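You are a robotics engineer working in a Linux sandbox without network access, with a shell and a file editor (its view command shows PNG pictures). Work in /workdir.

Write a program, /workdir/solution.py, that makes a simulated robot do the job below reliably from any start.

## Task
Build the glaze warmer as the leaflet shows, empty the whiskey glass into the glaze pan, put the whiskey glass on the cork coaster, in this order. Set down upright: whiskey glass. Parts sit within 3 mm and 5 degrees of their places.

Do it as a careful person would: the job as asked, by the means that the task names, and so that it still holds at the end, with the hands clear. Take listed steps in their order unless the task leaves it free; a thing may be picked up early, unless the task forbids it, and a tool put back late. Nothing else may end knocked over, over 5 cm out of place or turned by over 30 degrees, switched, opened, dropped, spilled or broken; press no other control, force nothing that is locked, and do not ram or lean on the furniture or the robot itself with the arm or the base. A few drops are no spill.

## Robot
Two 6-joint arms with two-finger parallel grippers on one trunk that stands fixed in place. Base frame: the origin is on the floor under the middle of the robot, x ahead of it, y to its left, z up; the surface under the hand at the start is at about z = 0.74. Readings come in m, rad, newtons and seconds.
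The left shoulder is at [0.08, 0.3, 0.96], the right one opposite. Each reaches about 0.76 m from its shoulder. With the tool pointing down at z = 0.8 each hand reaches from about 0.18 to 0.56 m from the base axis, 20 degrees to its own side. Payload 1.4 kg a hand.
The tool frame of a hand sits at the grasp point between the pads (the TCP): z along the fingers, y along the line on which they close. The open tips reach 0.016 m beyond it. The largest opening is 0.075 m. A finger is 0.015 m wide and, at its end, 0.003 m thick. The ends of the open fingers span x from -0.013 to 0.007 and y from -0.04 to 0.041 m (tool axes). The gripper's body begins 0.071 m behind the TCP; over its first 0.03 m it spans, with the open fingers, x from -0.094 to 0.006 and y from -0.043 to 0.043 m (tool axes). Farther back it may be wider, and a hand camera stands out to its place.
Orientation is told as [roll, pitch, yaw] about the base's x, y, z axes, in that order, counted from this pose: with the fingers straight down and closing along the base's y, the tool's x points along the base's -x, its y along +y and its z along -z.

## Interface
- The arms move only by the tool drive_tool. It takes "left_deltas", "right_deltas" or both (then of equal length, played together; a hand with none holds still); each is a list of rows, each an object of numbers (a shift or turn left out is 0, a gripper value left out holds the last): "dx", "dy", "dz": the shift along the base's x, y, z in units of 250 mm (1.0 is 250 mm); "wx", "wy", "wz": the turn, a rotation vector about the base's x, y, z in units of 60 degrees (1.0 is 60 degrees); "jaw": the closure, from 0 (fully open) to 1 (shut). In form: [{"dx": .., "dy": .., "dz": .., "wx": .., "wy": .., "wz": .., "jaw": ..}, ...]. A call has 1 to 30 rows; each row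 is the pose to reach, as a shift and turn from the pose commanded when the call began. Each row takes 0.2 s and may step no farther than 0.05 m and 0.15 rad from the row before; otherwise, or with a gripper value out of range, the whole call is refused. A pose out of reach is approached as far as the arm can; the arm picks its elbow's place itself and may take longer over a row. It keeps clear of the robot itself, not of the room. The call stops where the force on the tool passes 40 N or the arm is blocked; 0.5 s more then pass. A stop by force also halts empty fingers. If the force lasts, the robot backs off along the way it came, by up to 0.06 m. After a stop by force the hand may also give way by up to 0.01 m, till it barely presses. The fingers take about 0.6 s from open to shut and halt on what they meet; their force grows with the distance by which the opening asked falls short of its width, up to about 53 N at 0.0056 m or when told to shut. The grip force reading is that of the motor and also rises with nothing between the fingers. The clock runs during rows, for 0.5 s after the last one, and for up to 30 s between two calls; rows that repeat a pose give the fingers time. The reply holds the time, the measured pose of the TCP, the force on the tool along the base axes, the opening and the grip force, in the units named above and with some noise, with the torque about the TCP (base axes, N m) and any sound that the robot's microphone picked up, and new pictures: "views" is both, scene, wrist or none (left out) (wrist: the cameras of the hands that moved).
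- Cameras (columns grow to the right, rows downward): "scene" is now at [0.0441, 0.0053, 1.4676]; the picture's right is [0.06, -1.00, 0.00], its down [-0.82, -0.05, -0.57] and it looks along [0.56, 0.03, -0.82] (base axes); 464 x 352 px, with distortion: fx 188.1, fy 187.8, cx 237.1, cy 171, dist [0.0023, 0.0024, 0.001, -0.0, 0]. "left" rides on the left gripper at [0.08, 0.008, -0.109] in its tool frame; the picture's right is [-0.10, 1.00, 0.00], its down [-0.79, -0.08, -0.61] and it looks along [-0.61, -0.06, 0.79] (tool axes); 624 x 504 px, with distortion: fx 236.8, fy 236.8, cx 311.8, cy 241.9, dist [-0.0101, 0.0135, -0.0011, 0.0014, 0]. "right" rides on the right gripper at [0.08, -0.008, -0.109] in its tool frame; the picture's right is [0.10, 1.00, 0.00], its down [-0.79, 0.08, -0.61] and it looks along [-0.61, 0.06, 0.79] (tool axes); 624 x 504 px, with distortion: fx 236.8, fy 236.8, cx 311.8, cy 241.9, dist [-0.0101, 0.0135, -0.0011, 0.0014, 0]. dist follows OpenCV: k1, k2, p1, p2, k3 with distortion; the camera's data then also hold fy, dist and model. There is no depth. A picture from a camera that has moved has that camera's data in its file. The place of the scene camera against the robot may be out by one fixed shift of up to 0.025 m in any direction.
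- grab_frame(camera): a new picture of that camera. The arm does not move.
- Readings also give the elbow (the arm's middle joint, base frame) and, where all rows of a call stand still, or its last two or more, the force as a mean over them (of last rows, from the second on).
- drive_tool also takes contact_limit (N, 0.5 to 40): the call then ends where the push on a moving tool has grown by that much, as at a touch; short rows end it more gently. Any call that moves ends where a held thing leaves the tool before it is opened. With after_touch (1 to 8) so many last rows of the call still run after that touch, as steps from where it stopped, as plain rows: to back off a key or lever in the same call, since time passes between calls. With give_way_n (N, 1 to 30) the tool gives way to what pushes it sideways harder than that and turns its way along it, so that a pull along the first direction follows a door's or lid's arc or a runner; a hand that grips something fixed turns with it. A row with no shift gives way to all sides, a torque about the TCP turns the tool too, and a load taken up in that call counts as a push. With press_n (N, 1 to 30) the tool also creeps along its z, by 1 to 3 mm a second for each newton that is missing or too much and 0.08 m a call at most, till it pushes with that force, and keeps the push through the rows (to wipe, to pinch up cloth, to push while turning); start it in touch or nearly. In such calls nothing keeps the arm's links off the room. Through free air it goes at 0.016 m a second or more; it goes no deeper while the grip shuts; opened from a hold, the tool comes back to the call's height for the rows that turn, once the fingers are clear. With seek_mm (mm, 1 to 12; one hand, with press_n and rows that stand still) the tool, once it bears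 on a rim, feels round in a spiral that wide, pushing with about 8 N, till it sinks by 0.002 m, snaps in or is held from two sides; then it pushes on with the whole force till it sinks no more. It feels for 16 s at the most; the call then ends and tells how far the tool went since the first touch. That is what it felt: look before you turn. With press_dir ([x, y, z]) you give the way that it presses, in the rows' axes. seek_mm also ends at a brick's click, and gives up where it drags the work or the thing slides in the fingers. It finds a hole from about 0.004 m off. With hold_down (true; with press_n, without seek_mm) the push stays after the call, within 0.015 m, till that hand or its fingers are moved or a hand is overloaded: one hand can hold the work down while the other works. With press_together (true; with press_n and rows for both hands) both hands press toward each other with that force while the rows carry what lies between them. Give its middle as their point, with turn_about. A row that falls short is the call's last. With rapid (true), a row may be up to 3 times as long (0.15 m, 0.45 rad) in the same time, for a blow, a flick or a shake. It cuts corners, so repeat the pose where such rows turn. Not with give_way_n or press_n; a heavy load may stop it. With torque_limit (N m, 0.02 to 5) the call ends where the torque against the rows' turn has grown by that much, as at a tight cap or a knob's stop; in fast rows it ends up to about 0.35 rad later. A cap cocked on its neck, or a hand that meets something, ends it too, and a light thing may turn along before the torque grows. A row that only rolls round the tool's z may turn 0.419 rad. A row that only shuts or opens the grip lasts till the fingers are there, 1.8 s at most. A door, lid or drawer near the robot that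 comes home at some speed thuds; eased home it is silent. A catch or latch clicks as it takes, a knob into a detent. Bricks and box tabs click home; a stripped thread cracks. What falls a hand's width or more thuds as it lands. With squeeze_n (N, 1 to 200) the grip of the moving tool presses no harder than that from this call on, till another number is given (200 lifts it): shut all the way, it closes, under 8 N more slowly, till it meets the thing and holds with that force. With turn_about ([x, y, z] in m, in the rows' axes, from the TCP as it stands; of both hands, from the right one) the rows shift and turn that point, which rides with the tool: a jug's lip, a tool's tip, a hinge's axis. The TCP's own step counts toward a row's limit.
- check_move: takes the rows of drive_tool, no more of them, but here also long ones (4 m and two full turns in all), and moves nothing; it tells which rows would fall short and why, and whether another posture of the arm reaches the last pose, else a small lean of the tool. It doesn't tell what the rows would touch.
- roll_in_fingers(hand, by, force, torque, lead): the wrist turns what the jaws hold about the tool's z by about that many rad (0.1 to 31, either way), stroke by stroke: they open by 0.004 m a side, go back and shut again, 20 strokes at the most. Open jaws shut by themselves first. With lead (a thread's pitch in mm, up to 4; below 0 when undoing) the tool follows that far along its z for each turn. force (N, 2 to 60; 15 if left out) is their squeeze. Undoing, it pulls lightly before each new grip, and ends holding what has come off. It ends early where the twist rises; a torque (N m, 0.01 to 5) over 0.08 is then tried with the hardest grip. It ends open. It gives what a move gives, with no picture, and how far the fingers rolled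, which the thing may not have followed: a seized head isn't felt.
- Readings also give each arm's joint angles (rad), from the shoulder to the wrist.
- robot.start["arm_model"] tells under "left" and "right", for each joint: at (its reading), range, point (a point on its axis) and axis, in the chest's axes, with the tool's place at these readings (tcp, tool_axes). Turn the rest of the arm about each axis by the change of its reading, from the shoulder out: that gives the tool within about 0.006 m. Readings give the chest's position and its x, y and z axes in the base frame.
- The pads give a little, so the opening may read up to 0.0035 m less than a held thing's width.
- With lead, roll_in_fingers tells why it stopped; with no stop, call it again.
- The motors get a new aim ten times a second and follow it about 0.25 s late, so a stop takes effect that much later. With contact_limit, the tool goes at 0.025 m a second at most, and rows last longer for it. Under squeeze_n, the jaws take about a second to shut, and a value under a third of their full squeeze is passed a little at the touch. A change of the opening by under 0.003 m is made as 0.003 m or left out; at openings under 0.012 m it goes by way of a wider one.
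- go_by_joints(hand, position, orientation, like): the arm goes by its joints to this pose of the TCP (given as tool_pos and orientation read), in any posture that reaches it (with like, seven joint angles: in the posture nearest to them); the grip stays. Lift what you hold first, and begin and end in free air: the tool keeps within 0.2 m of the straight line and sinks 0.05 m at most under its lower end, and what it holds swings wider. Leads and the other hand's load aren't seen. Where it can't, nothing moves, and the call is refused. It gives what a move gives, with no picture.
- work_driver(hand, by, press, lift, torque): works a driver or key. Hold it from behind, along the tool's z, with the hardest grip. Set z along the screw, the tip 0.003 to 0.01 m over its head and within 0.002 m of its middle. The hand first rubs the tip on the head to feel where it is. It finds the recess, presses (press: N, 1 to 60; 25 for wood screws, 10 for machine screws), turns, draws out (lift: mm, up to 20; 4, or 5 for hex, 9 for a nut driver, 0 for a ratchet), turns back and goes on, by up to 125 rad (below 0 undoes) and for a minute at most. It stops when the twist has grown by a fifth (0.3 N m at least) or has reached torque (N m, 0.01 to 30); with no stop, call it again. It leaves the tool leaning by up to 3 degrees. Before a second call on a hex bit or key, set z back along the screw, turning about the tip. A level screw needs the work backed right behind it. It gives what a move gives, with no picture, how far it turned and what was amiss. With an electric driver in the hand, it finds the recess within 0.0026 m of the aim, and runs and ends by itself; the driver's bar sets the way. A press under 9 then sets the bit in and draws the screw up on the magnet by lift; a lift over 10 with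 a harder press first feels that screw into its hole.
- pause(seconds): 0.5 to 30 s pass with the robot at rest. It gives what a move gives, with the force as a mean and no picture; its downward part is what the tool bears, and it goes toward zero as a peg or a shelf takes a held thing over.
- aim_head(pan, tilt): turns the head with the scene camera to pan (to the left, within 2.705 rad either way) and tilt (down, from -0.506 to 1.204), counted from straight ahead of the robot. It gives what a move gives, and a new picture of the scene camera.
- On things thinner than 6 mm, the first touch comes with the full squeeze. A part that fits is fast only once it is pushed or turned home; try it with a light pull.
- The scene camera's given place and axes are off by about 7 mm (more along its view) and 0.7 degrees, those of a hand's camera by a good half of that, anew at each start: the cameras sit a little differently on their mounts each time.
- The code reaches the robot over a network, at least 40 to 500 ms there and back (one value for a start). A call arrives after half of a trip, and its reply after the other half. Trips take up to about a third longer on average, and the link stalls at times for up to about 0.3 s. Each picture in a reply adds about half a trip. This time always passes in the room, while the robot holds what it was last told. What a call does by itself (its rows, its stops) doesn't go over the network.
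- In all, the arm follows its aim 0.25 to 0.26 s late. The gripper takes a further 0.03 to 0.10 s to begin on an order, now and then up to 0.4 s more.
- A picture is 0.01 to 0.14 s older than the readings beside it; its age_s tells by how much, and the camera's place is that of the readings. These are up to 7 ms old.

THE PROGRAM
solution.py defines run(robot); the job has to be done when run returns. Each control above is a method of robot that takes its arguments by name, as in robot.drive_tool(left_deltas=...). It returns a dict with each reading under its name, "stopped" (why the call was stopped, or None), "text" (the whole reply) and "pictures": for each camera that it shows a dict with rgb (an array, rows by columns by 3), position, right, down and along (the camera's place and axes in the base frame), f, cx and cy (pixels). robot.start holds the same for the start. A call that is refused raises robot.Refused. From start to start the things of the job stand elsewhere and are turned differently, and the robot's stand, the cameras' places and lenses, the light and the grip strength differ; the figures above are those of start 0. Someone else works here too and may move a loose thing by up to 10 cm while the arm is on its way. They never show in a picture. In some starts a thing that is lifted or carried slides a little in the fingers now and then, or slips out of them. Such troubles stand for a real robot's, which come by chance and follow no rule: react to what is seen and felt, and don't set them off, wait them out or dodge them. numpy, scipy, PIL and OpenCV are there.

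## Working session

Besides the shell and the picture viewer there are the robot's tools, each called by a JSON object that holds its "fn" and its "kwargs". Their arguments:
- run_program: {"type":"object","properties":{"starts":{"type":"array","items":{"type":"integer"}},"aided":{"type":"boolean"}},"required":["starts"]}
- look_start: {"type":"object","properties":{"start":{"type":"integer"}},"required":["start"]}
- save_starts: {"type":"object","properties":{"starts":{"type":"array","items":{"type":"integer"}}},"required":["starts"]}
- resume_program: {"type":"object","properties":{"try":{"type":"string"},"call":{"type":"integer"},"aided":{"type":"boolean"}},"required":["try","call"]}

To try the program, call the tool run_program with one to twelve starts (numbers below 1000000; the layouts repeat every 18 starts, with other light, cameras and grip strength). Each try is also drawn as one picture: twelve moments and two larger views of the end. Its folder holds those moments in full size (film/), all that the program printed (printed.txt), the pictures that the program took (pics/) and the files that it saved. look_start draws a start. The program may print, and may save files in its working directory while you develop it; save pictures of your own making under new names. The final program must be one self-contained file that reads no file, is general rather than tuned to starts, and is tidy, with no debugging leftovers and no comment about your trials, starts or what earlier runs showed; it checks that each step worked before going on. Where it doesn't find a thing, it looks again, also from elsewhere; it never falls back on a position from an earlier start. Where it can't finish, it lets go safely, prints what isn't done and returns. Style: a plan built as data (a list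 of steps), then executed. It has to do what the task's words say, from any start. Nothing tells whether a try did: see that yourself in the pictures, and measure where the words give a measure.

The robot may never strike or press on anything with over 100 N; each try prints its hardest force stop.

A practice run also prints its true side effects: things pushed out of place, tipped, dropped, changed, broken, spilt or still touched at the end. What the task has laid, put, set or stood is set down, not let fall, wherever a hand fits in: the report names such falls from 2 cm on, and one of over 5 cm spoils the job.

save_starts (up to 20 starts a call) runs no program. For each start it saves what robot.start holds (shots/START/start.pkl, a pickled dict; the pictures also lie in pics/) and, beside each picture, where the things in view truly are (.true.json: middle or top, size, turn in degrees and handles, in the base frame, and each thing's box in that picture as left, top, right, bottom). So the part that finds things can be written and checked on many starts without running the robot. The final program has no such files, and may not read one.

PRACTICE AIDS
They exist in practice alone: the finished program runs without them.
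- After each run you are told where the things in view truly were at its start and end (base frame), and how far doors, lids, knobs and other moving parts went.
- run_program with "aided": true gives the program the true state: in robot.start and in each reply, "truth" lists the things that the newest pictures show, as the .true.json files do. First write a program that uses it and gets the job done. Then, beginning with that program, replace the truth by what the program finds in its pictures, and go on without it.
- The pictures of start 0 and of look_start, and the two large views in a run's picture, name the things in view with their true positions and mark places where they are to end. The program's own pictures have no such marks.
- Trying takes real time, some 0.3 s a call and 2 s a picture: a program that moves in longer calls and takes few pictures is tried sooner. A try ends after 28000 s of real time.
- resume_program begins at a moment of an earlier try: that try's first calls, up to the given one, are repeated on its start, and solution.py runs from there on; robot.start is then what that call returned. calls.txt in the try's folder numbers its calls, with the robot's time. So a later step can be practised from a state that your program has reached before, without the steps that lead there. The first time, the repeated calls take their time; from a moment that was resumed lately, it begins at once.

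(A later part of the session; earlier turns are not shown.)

{"fn": "run_program", "kwargs": {"starts": [16,2,3,7], "aided": true}}

```text
start 16: the program ran to its end; ended at 649 s after 240 calls; force stops 0; side effects: none; picture: runs/016_start16/film.png
truly, at the start (base frame, m): fuel can middle [0.501, 0.094, 0.772], turned 20.0 degrees; side frame middle [0.358, -0.215, 0.797], turned 0.0 degrees; side frame middle [0.406, -0.215, 0.797], turned 0.0 degrees; top plate middle [0.562, -0.22, 0.774], turned -90.0 degrees; glaze pan middle [0.54, 0.289, 0.784], turned 105.0 degrees; whiskey glass middle [0.377, 0.065, 0.792], turned -90.0 degrees; cork coaster middle [0.37, 0.197, 0.755], turned -90.0 degrees; white prep board middle [0.492, -0.035, 0.754], turned -90.0 degrees; warmer base middle [0.552, -0.035, 0.76], turned -90.0 degrees
truly, at the end (base frame, m): fuel can middle [0.552, -0.035, 0.778], turned 20.0 degrees; side frame middle [0.551, -0.095, 0.8], turned -89.0 degrees; side frame middle [0.552, 0.025, 0.8], turned -89.0 degrees; top plate middle [0.552, -0.035, 0.837], turned -90.0 degrees; glaze pan middle [0.52, -0.004, 0.877], turned 134.0 degrees; whiskey glass middle [0.369, 0.2, 0.798], turned -80.0 degrees; cork coaster middle [0.37, 0.197, 0.755], turned -90.0 degrees
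   [128] STOPPED stopped in row 12 (right hand): the held thing left the tool; the commanded pose is now the measured one
Trouble trying to lay the top plate on the frames' pegs: [128] the right hand was stopped: stopped in row 12 (right hand): the held thing left the tool; the commanded pose is now the measured one
calls 240 sim time 649.2 cpu 54.0

start 2: the program ran to its end; ended at 825 s after 368 calls; force stops 0; side effects: warmer frame1 is still touched; picture: runs/016_start2/film.png
truly, at the start (base frame, m): fuel can middle [0.382, -0.097, 0.772], turned -17.0 degrees; side frame middle [0.408, -0.265, 0.797], turned 0.0 degrees; side frame middle [0.456, -0.265, 0.797], turned 0.0 degrees; top plate middle [0.612, -0.27, 0.774], turned -90.0 degrees; glaze pan middle [0.568, 0.1, 0.794], turned -180.0 degrees; whiskey glass middle [0.407, -0.004, 0.792], turned -85.0 degrees; cork coaster middle [0.4, 0.117, 0.755], turned -4.0 degrees; white prep board middle [0.542, -0.085, 0.754], turned -90.0 degrees; warmer base middle [0.602, -0.085, 0.76], turned -90.0 degrees
truly, at the end (base frame, m): fuel can middle [0.604, -0.085, 0.778], turned -17.0 degrees; side frame middle [0.408, -0.265, 0.797], turned 0.0 degrees; side frame middle [0.601, -0.024, 0.808], turned -89.0 degrees; top plate middle [0.612, -0.27, 0.774], turned -90.0 degrees; glaze pan middle [0.568, 0.1, 0.794], turned 180.0 degrees; whiskey glass middle [0.408, -0.004, 0.792], turned -86.0 degrees; cork coaster middle [0.401, 0.117, 0.755], turned -4.0 degrees; warmer base middle [0.603, -0.085, 0.76], turned -90.0 degrees; white prep board middle [0.543, -0.085, 0.754], turned -90.0 degrees; glaze warmer leaflet middle [0.862, -0.105, 0.873], turned -95.0 degrees
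Trouble trying to stand a side frame in the left holes: [93] the far frame does not go into its place
Trouble trying to stand a side frame in the left holes: [140] the far frame does not go into its place
Trouble trying to stand a side frame in the left holes: [200] the far frame does not go into its place
Trouble trying to stand a side frame in the left holes: [246] the far frame does not go into its place
Trouble trying to stand a side frame in the left holes: [301] the far frame does not go into its place
Trouble trying to stand a side frame in the left holes: [367] the far frame does not go into its place
Not done: stand a side frame in the left holes
Not done: stand a side frame in the right holes
Not done: lay the top plate on the frames' pegs
Not done: set the pan between the plate's pins, handle to the near left
Not done: empty the whiskey glass into the pan
Not done: set the whiskey glass on the coaster
calls 368 sim time 824.9 cpu 79.4

start 3: the program ran to its end; ended at 621 s after 244 calls; force stops 0; side effects: none; picture: runs/016_start3/film.png
truly, at the start (base frame, m): fuel can middle [0.329, -0.084, 0.772], turned 12.0 degrees; side frame middle [0.358, -0.215, 0.797], turned 0.0 degrees; side frame middle [0.406, -0.215, 0.797], turned 0.0 degrees; top plate middle [0.562, -0.22, 0.774], turned -90.0 degrees; glaze pan middle [0.496, 0.193, 0.794], turned -89.0 degrees; whiskey glass middle [0.423, -0.052, 0.792], turned -24.0 degrees; cork coaster middle [0.37, 0.197, 0.755], turned -90.0 degrees; white prep board middle [0.492, -0.035, 0.754], turned -90.0 degrees; warmer base middle [0.552, -0.035, 0.76], turned -90.0 degrees
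truly, at the end (base frame, m): fuel can middle [0.551, -0.034, 0.778], turned 17.0 degrees; side frame middle [0.551, 0.025, 0.8], turned -90.0 degrees; top plate middle [0.553, -0.035, 0.837], turned -90.0 degrees; glaze pan middle [0.519, -0.003, 0.877], turned 138.0 degrees; whiskey glass middle [0.371, 0.199, 0.798], turned 21.0 degrees; cork coaster middle [0.37, 0.197, 0.755], turned -90.0 degrees
   [98] STOPPED stopped in row 9 (right hand): the held thing left the tool; the commanded pose is now the measured one
Trouble trying to stand a side frame in the right holes: [98] the right hand was stopped: stopped in row 9 (right hand): the held thing left the tool; the commanded pose is now the measured one
calls 244 sim time 620.7 cpu 66.2

start 7: the program ran to its end; ended at 1172 s after 454 calls; force stops 0; side effects: none; picture: runs/016_start7/film.png
truly, at the start (base frame, m): fuel can middle [0.427, -0.11, 0.772], turned -16.0 degrees; side frame middle [0.358, -0.265, 0.797], turned 0.0 degrees; side frame middle [0.406, -0.265, 0.797], turned 0.0 degrees; top plate middle [0.562, -0.27, 0.774], turned -90.0 degrees; glaze pan middle [0.539, 0.161, 0.794], turned 91.0 degrees; whiskey glass middle [0.422, 0.025, 0.792], turned -105.0 degrees; cork coaster middle [0.363, 0.183, 0.755], turned 68.0 degrees; white prep board middle [0.492, -0.085, 0.754], turned -90.0 degrees; warmer base middle [0.552, -0.085, 0.76], turned -90.0 degrees
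truly, at the end (base frame, m): fuel can middle [0.553, -0.086, 0.778], turned -16.0 degrees; side frame middle [0.552, -0.025, 0.8], turned -90.0 degrees; top plate middle [0.551, -0.084, 0.837], turned -90.0 degrees; glaze pan middle [0.52, -0.053, 0.877], turned 135.0 degrees; whiskey glass middle [0.368, 0.19, 0.798], turned -54.0 degrees; cork coaster middle [0.368, 0.189, 0.755], turned 67.0 degrees
   [92] STOPPED stopped in row 7 (right hand): the held thing left the tool; the commanded pose is now the measured one
Trouble trying to stand a side frame in the right holes: [92] the right hand was stopped: stopped in row 7 (right hand): the held thing left the tool; the commanded pose is now the measured one
Trouble trying to set the pan between the plate's pins, handle to the near left: [219] the pan sits off its place
Trouble trying to set the whiskey glass on the coaster: [325] the glass does not go into its place
Trouble trying to set the whiskey glass on the coaster: [379] the glass does not go into its place
Trouble trying to set the whiskey glass on the coaster: [434] the glass does not go into its place
calls 454 sim time 1171.9 cpu 532.5
```

```bash
cd /workdir && grep -n "" runs/016_start2/dbg.txt | sed -n '30,135p' | cut -c1-200
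```

```text
30:[20]   fit [20] coaster share 0.00 of 0 (0.0 0.0 0.0 mm, 0.0 0.0 0.0 deg) sd (3.9 4.0 1.5 mm, 0.7 0.5 1.9 deg)
31:[20]   fit [20] can share 0.89 of 60 (1.1 0.8 -0.2 mm, 0.0 0.3 0.0 deg) sd (0.5 0.2 0.4 mm, 0.4 0.3 2.0 deg)
32:[22] ease right () err (-0.7 -0.3 -0.5 mm, -0.1 0.2 -0.1 deg) F [0.5 0.5 0.2]
33:[23] fingers right 0.0549 35.5 [-0.7  0.2 -0.2]
34:[24] ease right (-1.1,) err (0.3 -0.0 0.3 mm, -0.1 -0.2 -0.1 deg) F [ 0.  -0.8 -0.5]
35:[26]   fit [26] camera share 0.87 of 53 (0.2 -0.4 -0.0 mm, -0.1 -0.0 0.0 deg) sd (0.5 1.2 0.7 mm, 0.1 0.1 0.2 deg)
36:[26]   fit [26] can share 0.94 of 39 (-1.0 -0.2 -0.6 mm, 0.2 0.3 -0.0 deg) sd (0.8 0.4 0.2 mm, 0.4 0.3 0.8 deg)
37:[26] measured 
38:[26] -- seat can right grip z-lean 44
39:[28] ease right () (-0.9 0.2 79.2 mm, 0.0 0.3 0.0 deg) F [ 0.7 -0.1 -1.3]
40:[30]   fit [30] camera share 0.98 of 128 (-2.3 0.8 -2.5 mm, 0.0 0.1 0.2 deg) sd (0.3 0.6 0.4 mm, 0.1 0.1 0.1 deg)
41:[31]   fit [31] camera share 0.99 of 155 (0.1 0.1 0.2 mm, 0.1 0.3 -0.0 deg) sd (0.9 0.5 1.0 mm, 0.1 0.2 0.1 deg)
42:[31]   fit [30, 31] can share 0.92 of 62 (0.6 -0.1 -0.1 mm, 0.0 -0.0 0.0 deg) sd (0.6 0.4 0.2 mm, 0.4 0.3 0.8 deg)
43:[31] measured (-3.3 2.4 75.7 mm, 0.0 0.6 0.3 deg)
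44:[31]   fit [30, 31] base share 0.98 of 233 (-0.1 -0.0 0.0 mm, -0.0 -0.0 -0.1 deg) sd (0.2 0.1 0.1 mm, 0.1 0.1 0.1 deg)
45:[31]   fit [30, 31] plate share 0.88 of 181 (0.7 -0.5 -0.5 mm, -0.2 -0.1 -0.2 deg) sd (0.4 0.4 0.3 mm, 0.2 0.2 0.2 deg)
46:[31]   fit [30, 31] near frame share 0.68 of 12 (-0.7 -0.9 0.1 mm, 0.0 0.0 -0.5 deg) sd (1.4 3.5 1.0 mm, 0.5 0.5 1.6 deg)
47:[31]   fit [30, 31] far frame share 0.50 of 38 (-1.1 -0.5 0.1 mm, 0.0 0.0 -0.9 deg) sd (0.8 3.9 1.0 mm, 0.5 0.5 0.6 deg)
48:[31]   fit [30, 31] pan share 0.98 of 93 (-2.4 -0.4 0.2 mm, 0.1 -0.2 -0.0 deg) sd (0.3 0.2 0.1 mm, 0.2 0.2 2.0 deg)
49:[31]   fit [30, 31] glass share 0.81 of 90 (0.4 -0.2 -0.8 mm, -0.0 -0.3 0.0 deg) sd (0.6 1.0 0.6 mm, 0.3 0.3 2.0 deg)
50:[31]   fit [30, 31] coaster share 0.45 of 105 (-6.7 -9.9 2.2 mm, -0.2 -0.3 0.1 deg) sd (1.2 1.0 0.7 mm, 0.7 0.4 1.9 deg)
51:[32] ease right () (-0.0 -0.0 19.4 mm, 0.2 0.0 -0.0 deg) F [-0.5 -0.1 -1. ]
52:[33]   fit [33] camera share 0.98 of 133 (-0.2 -0.5 0.1 mm, -0.0 0.1 0.1 deg) sd (0.1 0.4 0.2 mm, 0.1 0.1 0.1 deg)
53:[34]   fit [34] camera share 0.99 of 108 (-0.1 -0.1 0.1 mm, -0.0 0.1 0.0 deg) sd (0.7 0.4 0.9 mm, 0.1 0.1 0.1 deg)
54:[34]   fit [33, 34] can share 0.93 of 56 (-0.4 0.1 0.1 mm, 0.1 -0.2 -0.0 deg) sd (0.5 0.3 0.2 mm, 0.4 0.4 0.8 deg)
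55:[34] measured (-0.7 -0.3 19.6 mm, 0.2 -0.1 0.1 deg)
56:[34]   fit [33, 34] base share 0.99 of 198 (0.0 -0.0 0.0 mm, -0.0 -0.0 -0.0 deg) sd (0.1 0.1 0.1 mm, 0.1 0.1 0.1 deg)
57:[34]   fit [33, 34] plate share 0.92 of 93 (0.6 0.0 -0.1 mm, -0.0 -0.1 0.0 deg) sd (1.1 0.9 0.4 mm, 0.2 0.2 0.3 deg)
58:[34]   fit [33, 34] near frame share 0.56 of 58 (-0.0 0.2 -0.1 mm, 0.0 0.0 -0.3 deg) sd (0.9 2.9 0.9 mm, 0.5 0.5 0.6 deg)
59:[34]   fit [33, 34] far frame share 0.00 of 0 (0.0 0.0 0.0 mm, 0.0 0.0 0.0 deg) sd (4.0 4.0 1.0 mm, 0.5 0.5 2.0 deg)
60:[34]   fit [33, 34] pan share 0.96 of 48 (0.2 0.1 0.0 mm, 0.1 -0.3 0.0 deg) sd (0.3 0.4 0.2 mm, 0.4 0.3 2.0 deg)
61:[34]   fit [33, 34] glass share 0.82 of 90 (0.3 -0.4 -0.8 mm, -0.0 -0.3 0.0 deg) sd (0.6 1.0 0.6 mm, 0.3 0.3 2.0 deg)
62:[34]   fit [33, 34] coaster share 0.41 of 56 (6.3 1.9 -1.4 mm, -0.0 -0.0 0.0 deg) sd (1.4 1.9 1.2 mm, 0.7 0.5 1.9 deg)
63:[35] ease right () (-0.1 0.5 4.9 mm, -0.1 -0.2 0.1 deg) F [-0.5  0.  -1. ]
64:[36] ease right (2.6,) (0.8 -0.1 0.3 mm, -0.1 -0.5 -0.2 deg) F [-1.  -0.7  2.8]
65:[37]   fit [37] camera share 0.97 of 134 (0.7 -0.5 0.4 mm, -0.0 0.0 0.0 deg) sd (0.1 0.4 0.1 mm, 0.1 0.1 0.1 deg)
66:[38]   fit [38] camera share 0.94 of 102 (0.0 0.1 0.0 mm, 0.0 0.0 0.0 deg) sd (0.6 0.4 0.8 mm, 0.1 0.1 0.1 deg)
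67:[38]   fit [37, 38] can share 0.93 of 53 (-0.4 -0.1 -0.0 mm, -0.1 0.4 -0.0 deg) sd (0.5 0.3 0.2 mm, 0.4 0.3 0.8 deg)
68:[38] measured (1.1 -0.6 0.6 mm, -0.2 -0.1 -0.2 deg)
69:[38]   fit [37, 38] base share 0.97 of 186 (-0.0 -0.0 0.0 mm, -0.0 0.0 -0.1 deg) sd (0.1 0.1 0.1 mm, 0.1 0.1 0.1 deg)
70:[38]   fit [37, 38] plate share 0.86 of 90 (0.2 0.6 0.0 mm, 0.0 -0.0 0.0 deg) sd (1.5 1.3 0.4 mm, 0.2 0.2 0.4 deg)
71:[38]   fit [37, 38] near frame share 0.54 of 98 (-0.4 -0.2 -0.1 mm, 0.0 0.1 -0.6 deg) sd (0.7 2.7 0.9 mm, 0.5 0.4 0.5 deg)
72:[38]   fit [37, 38] far frame share 0.62 of 21 (-0.5 -0.0 0.0 mm, 0.0 -0.0 0.4 deg) sd (1.0 4.0 1.0 mm, 0.5 0.5 1.7 deg)
73:[38]   fit [37, 38] pan share 0.89 of 47 (-0.1 0.3 0.1 mm, 0.1 -0.1 0.0 deg) sd (0.4 0.4 0.3 mm, 0.4 0.4 2.0 deg)
74:[38]   fit [37, 38] glass share 0.81 of 90 (0.3 -0.4 -0.7 mm, -0.0 -0.2 0.0 deg) sd (0.6 1.0 0.6 mm, 0.3 0.3 2.0 deg)
75:[38]   fit [37, 38] coaster share 0.45 of 56 (11.4 3.0 -2.6 mm, 0.0 -0.0 -0.0 deg) sd (1.4 1.8 1.2 mm, 0.7 0.5 1.9 deg)
76:[39] fingers right 0.0749 0.0 [-0.1 -0.7  1. ]
77:[41]   fit [41] camera share 0.95 of 108 (-0.8 -0.2 -0.6 mm, 0.0 -0.0 0.0 deg) sd (0.3 0.4 0.3 mm, 0.1 0.1 0.1 deg)
78:[42]   fit [42] camera share 0.96 of 125 (0.0 -0.1 0.1 mm, 0.0 0.0 -0.0 deg) sd (0.6 0.4 0.8 mm, 0.1 0.1 0.1 deg)
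79:[42]   fit [41, 42] can share 0.92 of 124 (-0.2 0.1 0.1 mm, 0.2 0.2 -0.0 deg) sd (0.3 0.2 0.2 mm, 0.4 0.4 2.0 deg)
80:[42]    truth fuel can [0.603, -0.085, 0.778] -17.0 0 [0.758, 0.798]
81:[42] ===== stand a side frame in the left holes t 110.3
82:[46]   fit [46] camera share 0.96 of 174 (-0.0 2.5 0.5 mm, -0.1 -0.0 -0.0 deg) sd (0.5 0.7 0.5 mm, 0.1 0.1 0.1 deg)
83:[46]   fit [46] base share 0.96 of 121 (-0.7 -0.4 0.6 mm, 0.1 0.0 0.0 deg) sd (0.6 0.3 0.6 mm, 0.3 0.3 0.3 deg)
84:[46]   fit [46] plate share 0.82 of 169 (0.3 -0.5 -0.1 mm, -0.0 0.1 -0.1 deg) sd (0.7 0.4 0.6 mm, 0.3 0.3 0.3 deg)
85:[46]   fit [46] near frame share 0.85 of 100 (0.2 -0.2 0.2 mm, 0.0 0.1 -0.1 deg) sd (0.3 0.5 0.8 mm, 0.4 0.2 0.2 deg)
86:[46]   fit [46] far frame share 0.90 of 102 (0.3 -0.2 0.2 mm, -0.1 -0.0 -0.2 deg) sd (0.4 0.5 0.8 mm, 0.4 0.2 0.3 deg)
87:[46]   fit [46] pan share 0.92 of 134 (-0.1 0.1 0.3 mm, -0.1 -0.1 -0.1 deg) sd (0.7 0.8 0.5 mm, 0.3 0.3 0.4 deg)
88:[46]   fit [46] glass share 0.88 of 104 (-0.3 0.0 -0.0 mm, 0.1 0.0 0.0 deg) sd (0.3 0.5 0.5 mm, 0.2 0.2 2.0 deg)
89:[46]   fit [46] coaster share 0.65 of 56 (-0.2 -2.1 0.0 mm, -0.0 0.2 0.0 deg) sd (2.4 1.2 1.4 mm, 0.7 0.4 1.9 deg)
90:[48] fingers right 0.0304 0.1 [-0.6  1.1  0.6]
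91:[49] ease right () err (1.2 0.9 8.5 mm, 0.4 0.1 0.1 deg) F [ 0.1 -0.2 -0.2]
92:[50]   fit [50] camera share 0.90 of 166 (0.9 -0.4 0.6 mm, -0.2 -0.2 0.2 deg) sd (0.4 0.6 0.5 mm, 0.1 0.1 0.1 deg)
93:[50]   fit [50] base share 0.89 of 126 (-0.1 -0.4 0.1 mm, -0.0 0.1 0.0 deg) sd (0.5 1.0 0.4 mm, 0.2 0.2 0.3 deg)
94:[50]   fit [50] plate share 0.88 of 48 (0.3 1.0 -0.2 mm, -0.1 -0.1 -0.4 deg) sd (0.6 0.8 0.7 mm, 0.3 0.4 0.6 deg)
95:[50]   fit [50] near frame share 0.83 of 75 (-0.3 -0.9 0.8 mm, 0.1 0.1 -0.2 deg) sd (0.3 0.8 0.5 mm, 0.3 0.3 0.3 deg)
96:[50]   fit [50] far frame share 0.72 of 21 (-0.5 0.8 0.1 mm, -0.0 -0.0 -0.5 deg) sd (0.6 2.8 0.9 mm, 0.5 0.5 0.3 deg)
97:[50]   fit [50] pan share 0.92 of 124 (-0.1 0.5 0.3 mm, -0.2 -0.4 -0.5 deg) sd (1.1 2.4 0.4 mm, 0.3 0.2 1.8 deg)
98:[50]   fit [50] glass share 0.56 of 105 (0.1 -1.4 -0.5 mm, 0.1 -0.0 -0.0 deg) sd (0.6 1.8 0.4 mm, 0.5 0.4 2.0 deg)
99:[50]   fit [50] coaster share 0.43 of 20 (-3.1 2.5 0.6 mm, -0.0 -0.1 0.0 deg) sd (2.5 2.6 1.1 mm, 0.7 0.4 1.9 deg)
100:[50]   fit [50] far frame share 0.72 of 21 (-0.5 0.8 0.1 mm, -0.0 -0.0 -0.5 deg) sd (0.6 2.8 0.9 mm, 0.5 0.5 0.3 deg)
101:[52] ease right () err (-0.9 -0.4 -2.6 mm, -0.1 0.3 -0.1 deg) F [ 0.4  0.5 -0.4]
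102:[53] fingers right 0.0078 58.9 [ 0.2 -0.1  0.1]
103:[54] ease right (-3.0,) err (0.5 0.2 -0.6 mm, -0.0 0.3 0.1 deg) F [ 0.7  0.1 -2.9]
104:[56]   fit [56] camera share 0.93 of 142 (0.6 0.4 0.0 mm, -0.1 0.1 0.1 deg) sd (0.4 0.6 0.5 mm, 0.1 0.1 0.1 deg)
105:[56]   fit [56] far frame share 0.79 of 36 (2.0 -1.1 0.4 mm, -0.5 -0.5 -1.7 deg) sd (0.2 1.2 2.1 mm, 1.7 0.3 0.2 deg)
106:[56] measured 
107:[56] -- seat far frame right grip z-lean 55
108:[59] ease right () (-8.2 -6.4 36.5 mm, -2.8 3.0 0.3 deg) F [ 1.5  1.3 -3.3]
109:[61]   fit [61] camera share 0.94 of 40 (-1.6 -0.4 -2.0 mm, -0.2 0.1 0.1 deg) sd (0.6 0.5 0.5 mm, 0.1 0.2 0.2 deg)
110:[62]   fit [62] camera share 0.95 of 69 (0.2 0.4 1.4 mm, 0.0 0.1 0.2 deg) sd (1.1 1.1 0.7 mm, 0.1 0.2 0.1 deg)
111:[62]   fit [61, 62] far frame share 0.86 of 118 (-0.4 0.1 1.9 mm, 0.1 0.4 -0.2 deg) sd (0.4 0.2 0.3 mm, 0.3 0.6 0.2 deg)
112:[62] measured (-10.5 -6.4 36.1 mm, -2.9 3.5 0.3 deg)
113:[62]   fit [61, 62] base share 0.94 of 75 (-0.1 -0.0 0.1 mm, 0.1 -0.1 -0.1 deg) sd (0.3 0.1 0.2 mm, 0.2 0.3 0.3 deg)
114:[62]   fit [61, 62] plate share 0.87 of 106 (0.8 -1.0 -0.2 mm, -0.2 0.1 -0.0 deg) sd (0.5 0.7 0.5 mm, 0.3 0.3 0.5 deg)
115:[62]   fit [61, 62] near frame share 0.87 of 17 (-0.1 -0.1 -0.0 mm, 0.0 -0.0 -0.3 deg) sd (1.1 3.6 0.9 mm, 0.5 0.5 1.1 deg)
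116:[62]   fit [61, 62] pan share 0.91 of 181 (-0.2 -0.2 -0.2 mm, -0.2 0.2 -0.3 deg) sd (0.2 0.2 0.1 mm, 0.1 0.1 0.2 deg)
117:[62]   fit [61, 62] glass share 0.75 of 98 (-0.3 -0.7 -0.5 mm, -0.0 -0.1 0.0 deg) sd (0.6 0.9 0.5 mm, 0.3 0.3 2.0 deg)
118:[62]   fit [61, 62] coaster share 0.57 of 54 (-2.5 -2.0 1.8 mm, -0.1 0.0 0.0 deg) sd (1.9 1.6 0.9 mm, 0.7 0.4 1.9 deg)
119:[63] ease right () (-1.6 -0.3 15.4 mm, -0.1 0.2 -0.0 deg) F [ 0.3 -0.6 -2.8]
120:[64]   fit [64] camera share 0.91 of 35 (0.2 -0.8 -0.2 mm, -0.1 -0.0 0.0 deg) sd (0.3 0.4 0.4 mm, 0.1 0.1 0.2 deg)
121:[65]   fit [65] camera share 0.97 of 72 (0.0 0.1 0.1 mm, -0.0 0.0 0.0 deg) sd (0.9 0.9 0.6 mm, 0.1 0.1 0.1 deg)
122:[65]   fit [64, 65] far frame share 0.89 of 99 (0.1 0.1 0.6 mm, 0.0 -0.2 0.0 deg) sd (0.4 0.2 0.3 mm, 0.3 0.6 0.1 deg)
123:[65] measured (-1.3 -0.9 15.7 mm, -0.1 -0.0 0.0 deg)
124:[65]   fit [64, 65] base share 0.92 of 72 (-0.1 -0.0 -0.0 mm, 0.1 -0.0 -0.0 deg) sd (0.2 0.2 0.2 mm, 0.1 0.2 0.3 deg)
125:[65]   fit [64, 65] plate share 0.92 of 66 (1.2 -0.7 -0.1 mm, -0.0 0.1 -0.5 deg) sd (0.5 0.9 0.5 mm, 0.3 0.3 0.6 deg)
126:[65]   fit [64, 65] near frame share 0.57 of 87 (-0.3 0.3 -0.1 mm, 0.0 0.1 -0.7 deg) sd (0.8 3.2 0.8 mm, 0.5 0.5 0.5 deg)
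127:[65]   fit [64, 65] pan share 0.84 of 130 (-0.1 -0.2 -0.3 mm, -0.1 -0.0 -0.1 deg) sd (0.3 0.3 0.1 mm, 0.2 0.2 0.2 deg)
128:[65]   fit [64, 65] glass share 0.75 of 98 (-0.3 -0.5 -0.3 mm, 0.0 -0.1 0.0 deg) sd (0.6 0.9 0.5 mm, 0.3 0.3 2.0 deg)
129:[65]   fit [64, 65] coaster share 0.55 of 28 (-2.4 -0.4 0.4 mm, 0.0 0.1 -0.0 deg) sd (1.9 2.6 1.2 mm, 0.7 0.5 1.9 deg)
130:[66] ease right () (-0.0 -0.0 16.4 mm, -0.1 -0.0 0.1 deg) F [ 0.3  0.1 -2.9]
131:[67] ease right () (1.6 -0.3 8.2 mm, 0.2 -0.5 -0.1 deg) F [ 0.6 -0.2 -2.2]
132:[69] ease right () (0.2 0.3 14.2 mm, -0.0 0.2 -0.1 deg) F [-0.6 -0.1 -2.7]
133:[70]   fit [70] camera share 0.90 of 34 (-0.2 -0.2 -0.3 mm, -0.0 -0.0 0.0 deg) sd (0.3 0.3 0.4 mm, 0.1 0.1 0.2 deg)
134:[71]   fit [71] camera share 0.93 of 77 (-0.0 -0.0 0.1 mm, -0.0 0.0 -0.0 deg) sd (0.8 0.8 0.5 mm, 0.1 0.1 0.1 deg)
135:[71]   fit [70, 71] far frame share 0.88 of 96 (0.1 0.1 -0.1 mm, 0.1 -0.2 0.1 deg) sd (0.4 0.2 0.3 mm, 0.3 0.6 0.2 deg)
```

View /workdir/runs/016_start2/film.png

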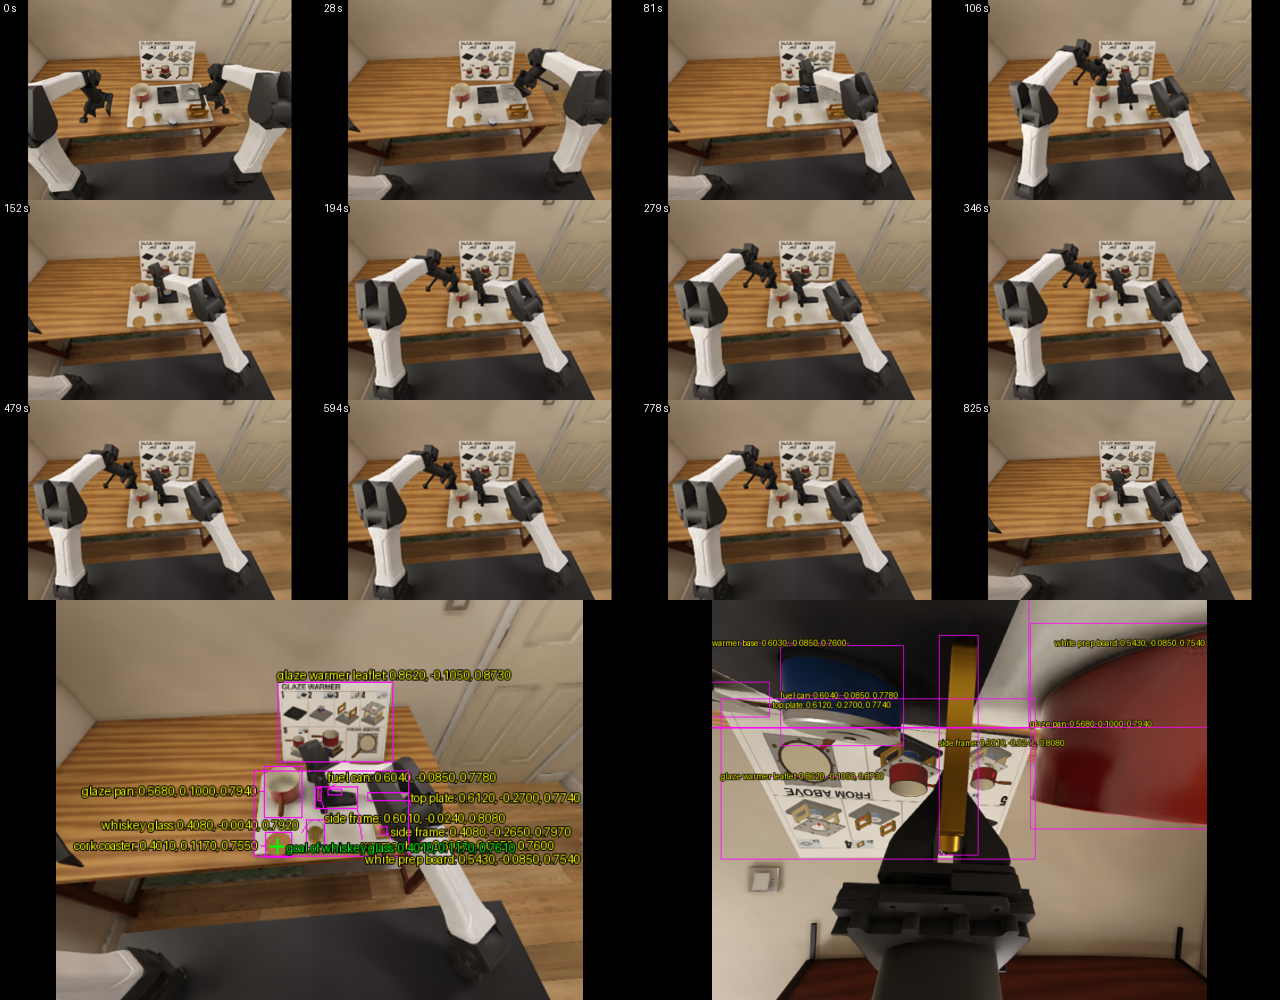

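```bash
cd /workdir && grep -E "ease|measured|TROUBLE" runs/016_start2/dbg.txt | sed -n '18,90p' | cut -c1-130; cat dev/z.py; cat dev/show.py
```

```text
[63] ease right () (-1.6 -0.3 15.4 mm, -0.1 0.2 -0.0 deg) F [ 0.3 -0.6 -2.8]
[65] measured (-1.3 -0.9 15.7 mm, -0.1 -0.0 0.0 deg)
[66] ease right () (-0.0 -0.0 16.4 mm, -0.1 -0.0 0.1 deg) F [ 0.3  0.1 -2.9]
[67] ease right () (1.6 -0.3 8.2 mm, 0.2 -0.5 -0.1 deg) F [ 0.6 -0.2 -2.2]
[69] ease right () (0.2 0.3 14.2 mm, -0.0 0.2 -0.1 deg) F [-0.6 -0.1 -2.7]
[71] measured (0.2 0.2 14.0 mm, 0.0 -0.0 -0.1 deg)
[72] ease right () (0.9 0.4 8.0 mm, 0.2 -0.5 -0.0 deg) F [ 0.8  0.2 -2.7]
[73] ease right (4.5,) (0.7 -0.7 6.7 mm, -0.1 -1.0 -0.0 deg) F [-3.3 -0.4  3.3]
[75] measured (1.0 0.2 7.6 mm, -0.2 -0.9 -0.1 deg)
[76] ease right (-4.5,) (2.0 0.2 8.4 mm, 0.2 -1.1 0.0 deg) F [-0.5  0.2 -1.2]
[78] ease right () (-1.4 -0.6 18.1 mm, 0.1 0.1 0.3 deg) F [-0.1  0.5 -3.4]
[80] measured (-2.4 -0.8 17.2 mm, 0.1 0.3 0.3 deg)
[81] ease right () (0.0 0.4 15.9 mm, -0.0 -0.3 -0.1 deg) F [-0.3 -0.1 -3. ]
[82] ease right () (1.1 0.2 8.3 mm, 0.0 -0.4 -0.0 deg) F [-0.1 -0.2 -2. ]
[84] ease right () (-0.7 -0.6 14.9 mm, -0.1 0.2 -0.1 deg) F [-0.3  0.  -1.7]
[86] measured (-0.5 -1.0 14.7 mm, -0.1 0.2 0.0 deg)
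[87] ease right () (1.5 0.2 8.2 mm, 0.0 -0.3 -0.1 deg) F [-0.6 -0.3 -2.8]
[89] ease right () (-0.4 -0.5 13.8 mm, 0.1 0.1 0.1 deg) F [ 1.   0.  -2.9]
[91] measured (-0.6 -0.5 13.4 mm, 0.1 0.1 0.2 deg)
[92] ease right () (1.5 0.4 8.3 mm, 0.0 -0.5 -0.0 deg) F [-0.1 -0.2 -2.4]
[93] TROUBLE the far frame does not go into its place
[97] ease right () (1.8 0.6 58.8 mm, 0.1 0.1 -0.3 deg) F [-2.4 -1.2 -3.3]
[100] measured (0.8 2.6 58.4 mm, 0.2 -0.0 -0.1 deg)
[101] ease right () (-1.3 1.0 19.3 mm, 0.1 0.0 0.2 deg) F [-1.4 -0.2 -2.7]
[102] ease right () (-0.4 -0.5 12.9 mm, -0.1 -0.1 -0.0 deg) F [-0.1 -0.4 -3.5]
[104] measured (-1.0 -0.7 12.8 mm, -0.2 -0.1 0.0 deg)
[105] ease right () (0.9 0.2 7.8 mm, 0.1 -0.4 0.1 deg) F [-0.7 -0.8 -2.7]
[106] ease right (4.5,) (0.4 -0.2 6.4 mm, -0.3 -0.9 0.0 deg) F [-3.4 -0.7  3.7]
[108] measured (0.8 0.1 7.5 mm, -0.5 -0.6 -0.1 deg)
[109] ease right (-4.5,) (1.2 0.4 8.5 mm, 0.2 -0.8 -0.2 deg) F [-0.8 -0.1 -2.7]
[111] ease right () (-2.5 -0.9 14.8 mm, 0.0 0.4 -0.0 deg) F [-0.1 -0.1 -3.1]
[112] ease right () (1.6 0.3 20.3 mm, -0.1 -0.5 -0.0 deg) F [-0.4  1.2 -2.4]
[113] ease right () (-0.5 -0.6 15.0 mm, -0.0 0.1 -0.0 deg) F [ 0.  -0.2 -2. ]
[115] measured (-0.8 -1.5 14.0 mm, 0.0 0.3 0.0 deg)
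[116] ease right () (0.3 1.1 15.0 mm, 0.1 0.2 0.1 deg) F [-0.3 -0.1 -2.5]
[117] ease right () (1.0 -0.1 7.8 mm, 0.0 -0.6 -0.1 deg) F [-0.7 -1.3 -3.3]
[118] ease right (4.5,) (0.4 -1.0 5.9 mm, -0.1 -1.2 -0.1 deg) F [-2.7 -1.6  3.5]
[120] measured (0.8 0.1 6.8 mm, -0.2 -1.6 -0.1 deg)
[121] ease right (-4.5,) (1.4 -0.7 7.8 mm, 0.4 -1.1 -0.3 deg) F [-1.2 -0.9 -2. ]
[123] ease right () (-1.9 -1.7 16.1 mm, -0.2 0.0 -0.1 deg) F [ 0.4  0.4 -3.1]
[124] ease right () (0.7 1.0 19.0 mm, 0.3 -0.3 0.0 deg) F [ 0.1  0.2 -2.1]
[125] ease right () (-1.2 -0.9 13.0 mm, -0.2 0.3 0.0 deg) F [ 0.2 -1.2 -3.1]
[127] measured (-1.6 -1.7 12.0 mm, -0.1 0.1 0.1 deg)
[128] ease right () (0.4 0.0 15.9 mm, -0.1 -0.2 0.2 deg) F [-0.8 -0.7 -3.3]
[129] ease right () (1.5 0.8 8.3 mm, 0.2 -0.3 -0.0 deg) F [-0.3 -0.2 -2.3]
[131] ease right () (0.1 0.1 14.8 mm, 0.0 0.1 -0.1 deg) F [-0.6 -0.1 -3.2]
[133] measured (-0.3 0.0 14.8 mm, -0.0 0.3 -0.1 deg)
[134] ease right () (0.8 0.8 8.4 mm, 0.3 -0.3 0.1 deg) F [ 0.2 -0.2 -0.9]
[136] ease right () (-0.1 0.4 15.1 mm, 0.2 0.2 0.0 deg) F [ 0.8  0.7 -3.1]
[138] measured (-0.2 0.5 15.1 mm, 0.1 0.2 0.0 deg)
[139] ease right () (1.4 0.5 8.9 mm, 0.1 -0.5 0.2 deg) F [ 0.1 -0.6 -3. ]
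[140] TROUBLE the far frame does not go into its place
[144] ease right () (0.6 0.4 57.6 mm, 0.1 0.2 -0.1 deg) F [-0.6  0.9 -3.1]
[147] measured (0.8 0.4 57.2 mm, 0.2 0.2 -0.0 deg)
[148] ease right () (-1.0 0.3 19.3 mm, 0.1 -0.3 0.1 deg) F [ 0.   0.4 -3.4]
[149] ease right () (0.6 -0.4 14.7 mm, -0.1 0.2 -0.2 deg) F [-1.  0. -3.]
[151] measured (-0.1 -0.6 14.5 mm, -0.2 -0.0 -0.2 deg)
[152] ease right () (1.0 -0.0 7.4 mm, 0.0 -0.7 0.1 deg) F [-3.1 -1.7 -1.7]
[153] ease right (4.5,) (0.8 -0.9 6.6 mm, -0.1 -1.0 0.0 deg) F [-2.2 -0.4  3.8]
[155] measured (1.0 0.3 7.6 mm, -0.2 -0.9 -0.0 deg)
[156] ease right (-4.5,) (1.2 0.1 7.9 mm, 0.4 -1.0 0.1 deg) F [-2.2 -1.5 -1. ]
[158] ease right () (-2.4 -0.8 14.1 mm, -0.0 0.0 0.2 deg) F [ 0.1  0.1 -3.6]
[159] ease right () (0.2 -0.7 17.8 mm, -0.0 -0.1 -0.2 deg) F [ 0.5 -0.3 -3.3]
[161] measured (0.1 -2.0 16.5 mm, -0.1 0.3 -0.3 deg)
[162] ease right () (0.3 -0.4 15.6 mm, -0.1 -0.0 0.0 deg) F [-1.1 -0.7 -3.4]
[163] ease right () (1.3 -0.2 7.8 mm, -0.0 -0.3 0.0 deg) F [-0.5 -1.7 -2.2]
[164] ease right (4.5,) (0.9 -0.6 6.5 mm, -0.2 -1.0 -0.3 deg) F [-1.5 -0.7  2.4]
[166] measured (0.7 -0.1 7.1 mm, -0.4 -0.9 -0.4 deg)
[167] ease right (-4.5,) (1.4 -0.7 7.8 mm, 0.4 -0.7 -0.1 deg) F [-2.7 -2.5 -2.2]
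[169] ease right () (-1.7 -0.5 16.3 mm, 0.1 0.2 0.0 deg) F [-0.6  0.  -3.2]
[171] measured (-2.1 -0.7 15.3 mm, 0.2 0.2 0.0 deg)
[172] ease right () (0.0 -0.2 15.0 mm, 0.1 -0.1 0.2 deg) F [ 0.2  0.5 -1.7]
[173] ease right () (1.1 0.7 7.9 mm, -0.1 -0.4 -0.3 deg) F [-0.7  0.4 -1.1]
# python3 dev/z.py RUN "[(call,thing,(local point),size),..]" [cols] : zoomed overlays
exec(open('/workdir/dev/t.py').read())
def shot_at(L,N,c):
    cam,p=list(L[c][2]['pictures'].items())[0];sh=Shot(p);_,mover,sh.pose,cov,P,names,fr=[n for n in N if n[0]==c][-1][:7]
    sh.in_front=[Thing('arm',Balls(b),pose()) for b in fr];sh.covered=np.unpackbits(cov)[:sh.covered.size].reshape(sh.covered.shape)
    return sh,{k:Thing(k,SHAPES[k](),v) for k,v in P.items() if v is not None and k in SHAPES}
if __name__=='__main__':
    L,N=load(sys.argv[1]);ims=[]
    for c,n,pt,z in eval(sys.argv[2]):
        sh,th=shot_at(L,N,c)
        if n=='base': sh.image=255*(sh.image/255)**.55
        im=zoom(sh,[th[n]],carry(th[n].pose,np.array(pt)*1e-3),z,list(th.values()),out=500);cv2.putText(im,str(c),(5,20),0,.6,(0,0,255),2);ims.append(im)
    mont(ims,'/workdir/v/m.png',int(sys.argv[3]) if len(sys.argv)>3 else 3,1)
# python3 dev/show.py RUN "[calls]" [zoomsize] : overlays of the last fit made at each call
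exec(open('/workdir/dev/t.py').read())
L,N=load(sys.argv[1]);ims=[];calls=eval(sys.argv[2]);z=float(sys.argv[3]) if len(sys.argv)>3 else 0
for c in calls:
    rep=L[c][2];cam,p=list(rep['pictures'].items())[0];sh=Shot(p);ns=[n for n in N if n[0]==c]
    if not ns: im=np.ascontiguousarray(p['rgb'][::(1 if cam=='scene' else -1),::(1 if cam=='scene' else -1),::-1])
    else:
        _,mover,sh.pose,cov,P,names,fr=ns[-1];sh.in_front=[Thing('arm',Balls(b),pose()) for b in fr];sh.covered=np.unpackbits(cov)[:sh.covered.size].reshape(sh.covered.shape)
        th={k:Thing(k,SHAPES[k](),v) for k,v in P.items() if v is not None and k in SHAPES};sel=[th[k] for k in {*names,'base'} if k in th]
        im=zoom(sh,sel,th[mover if mover in th else 'base'].position+UP*.02,z,list(th.values()),out=600) if z else overlay(sh,sel,list(th.values()),1)
    cv2.putText(im,str(c),(5,20),0,.6,(0,0,255),2);ims.append(im)
mont(ims,'/workdir/v/m.png',min(3,len(ims)),float(sys.argv[4]) if len(sys.argv)>4 else .75)
```

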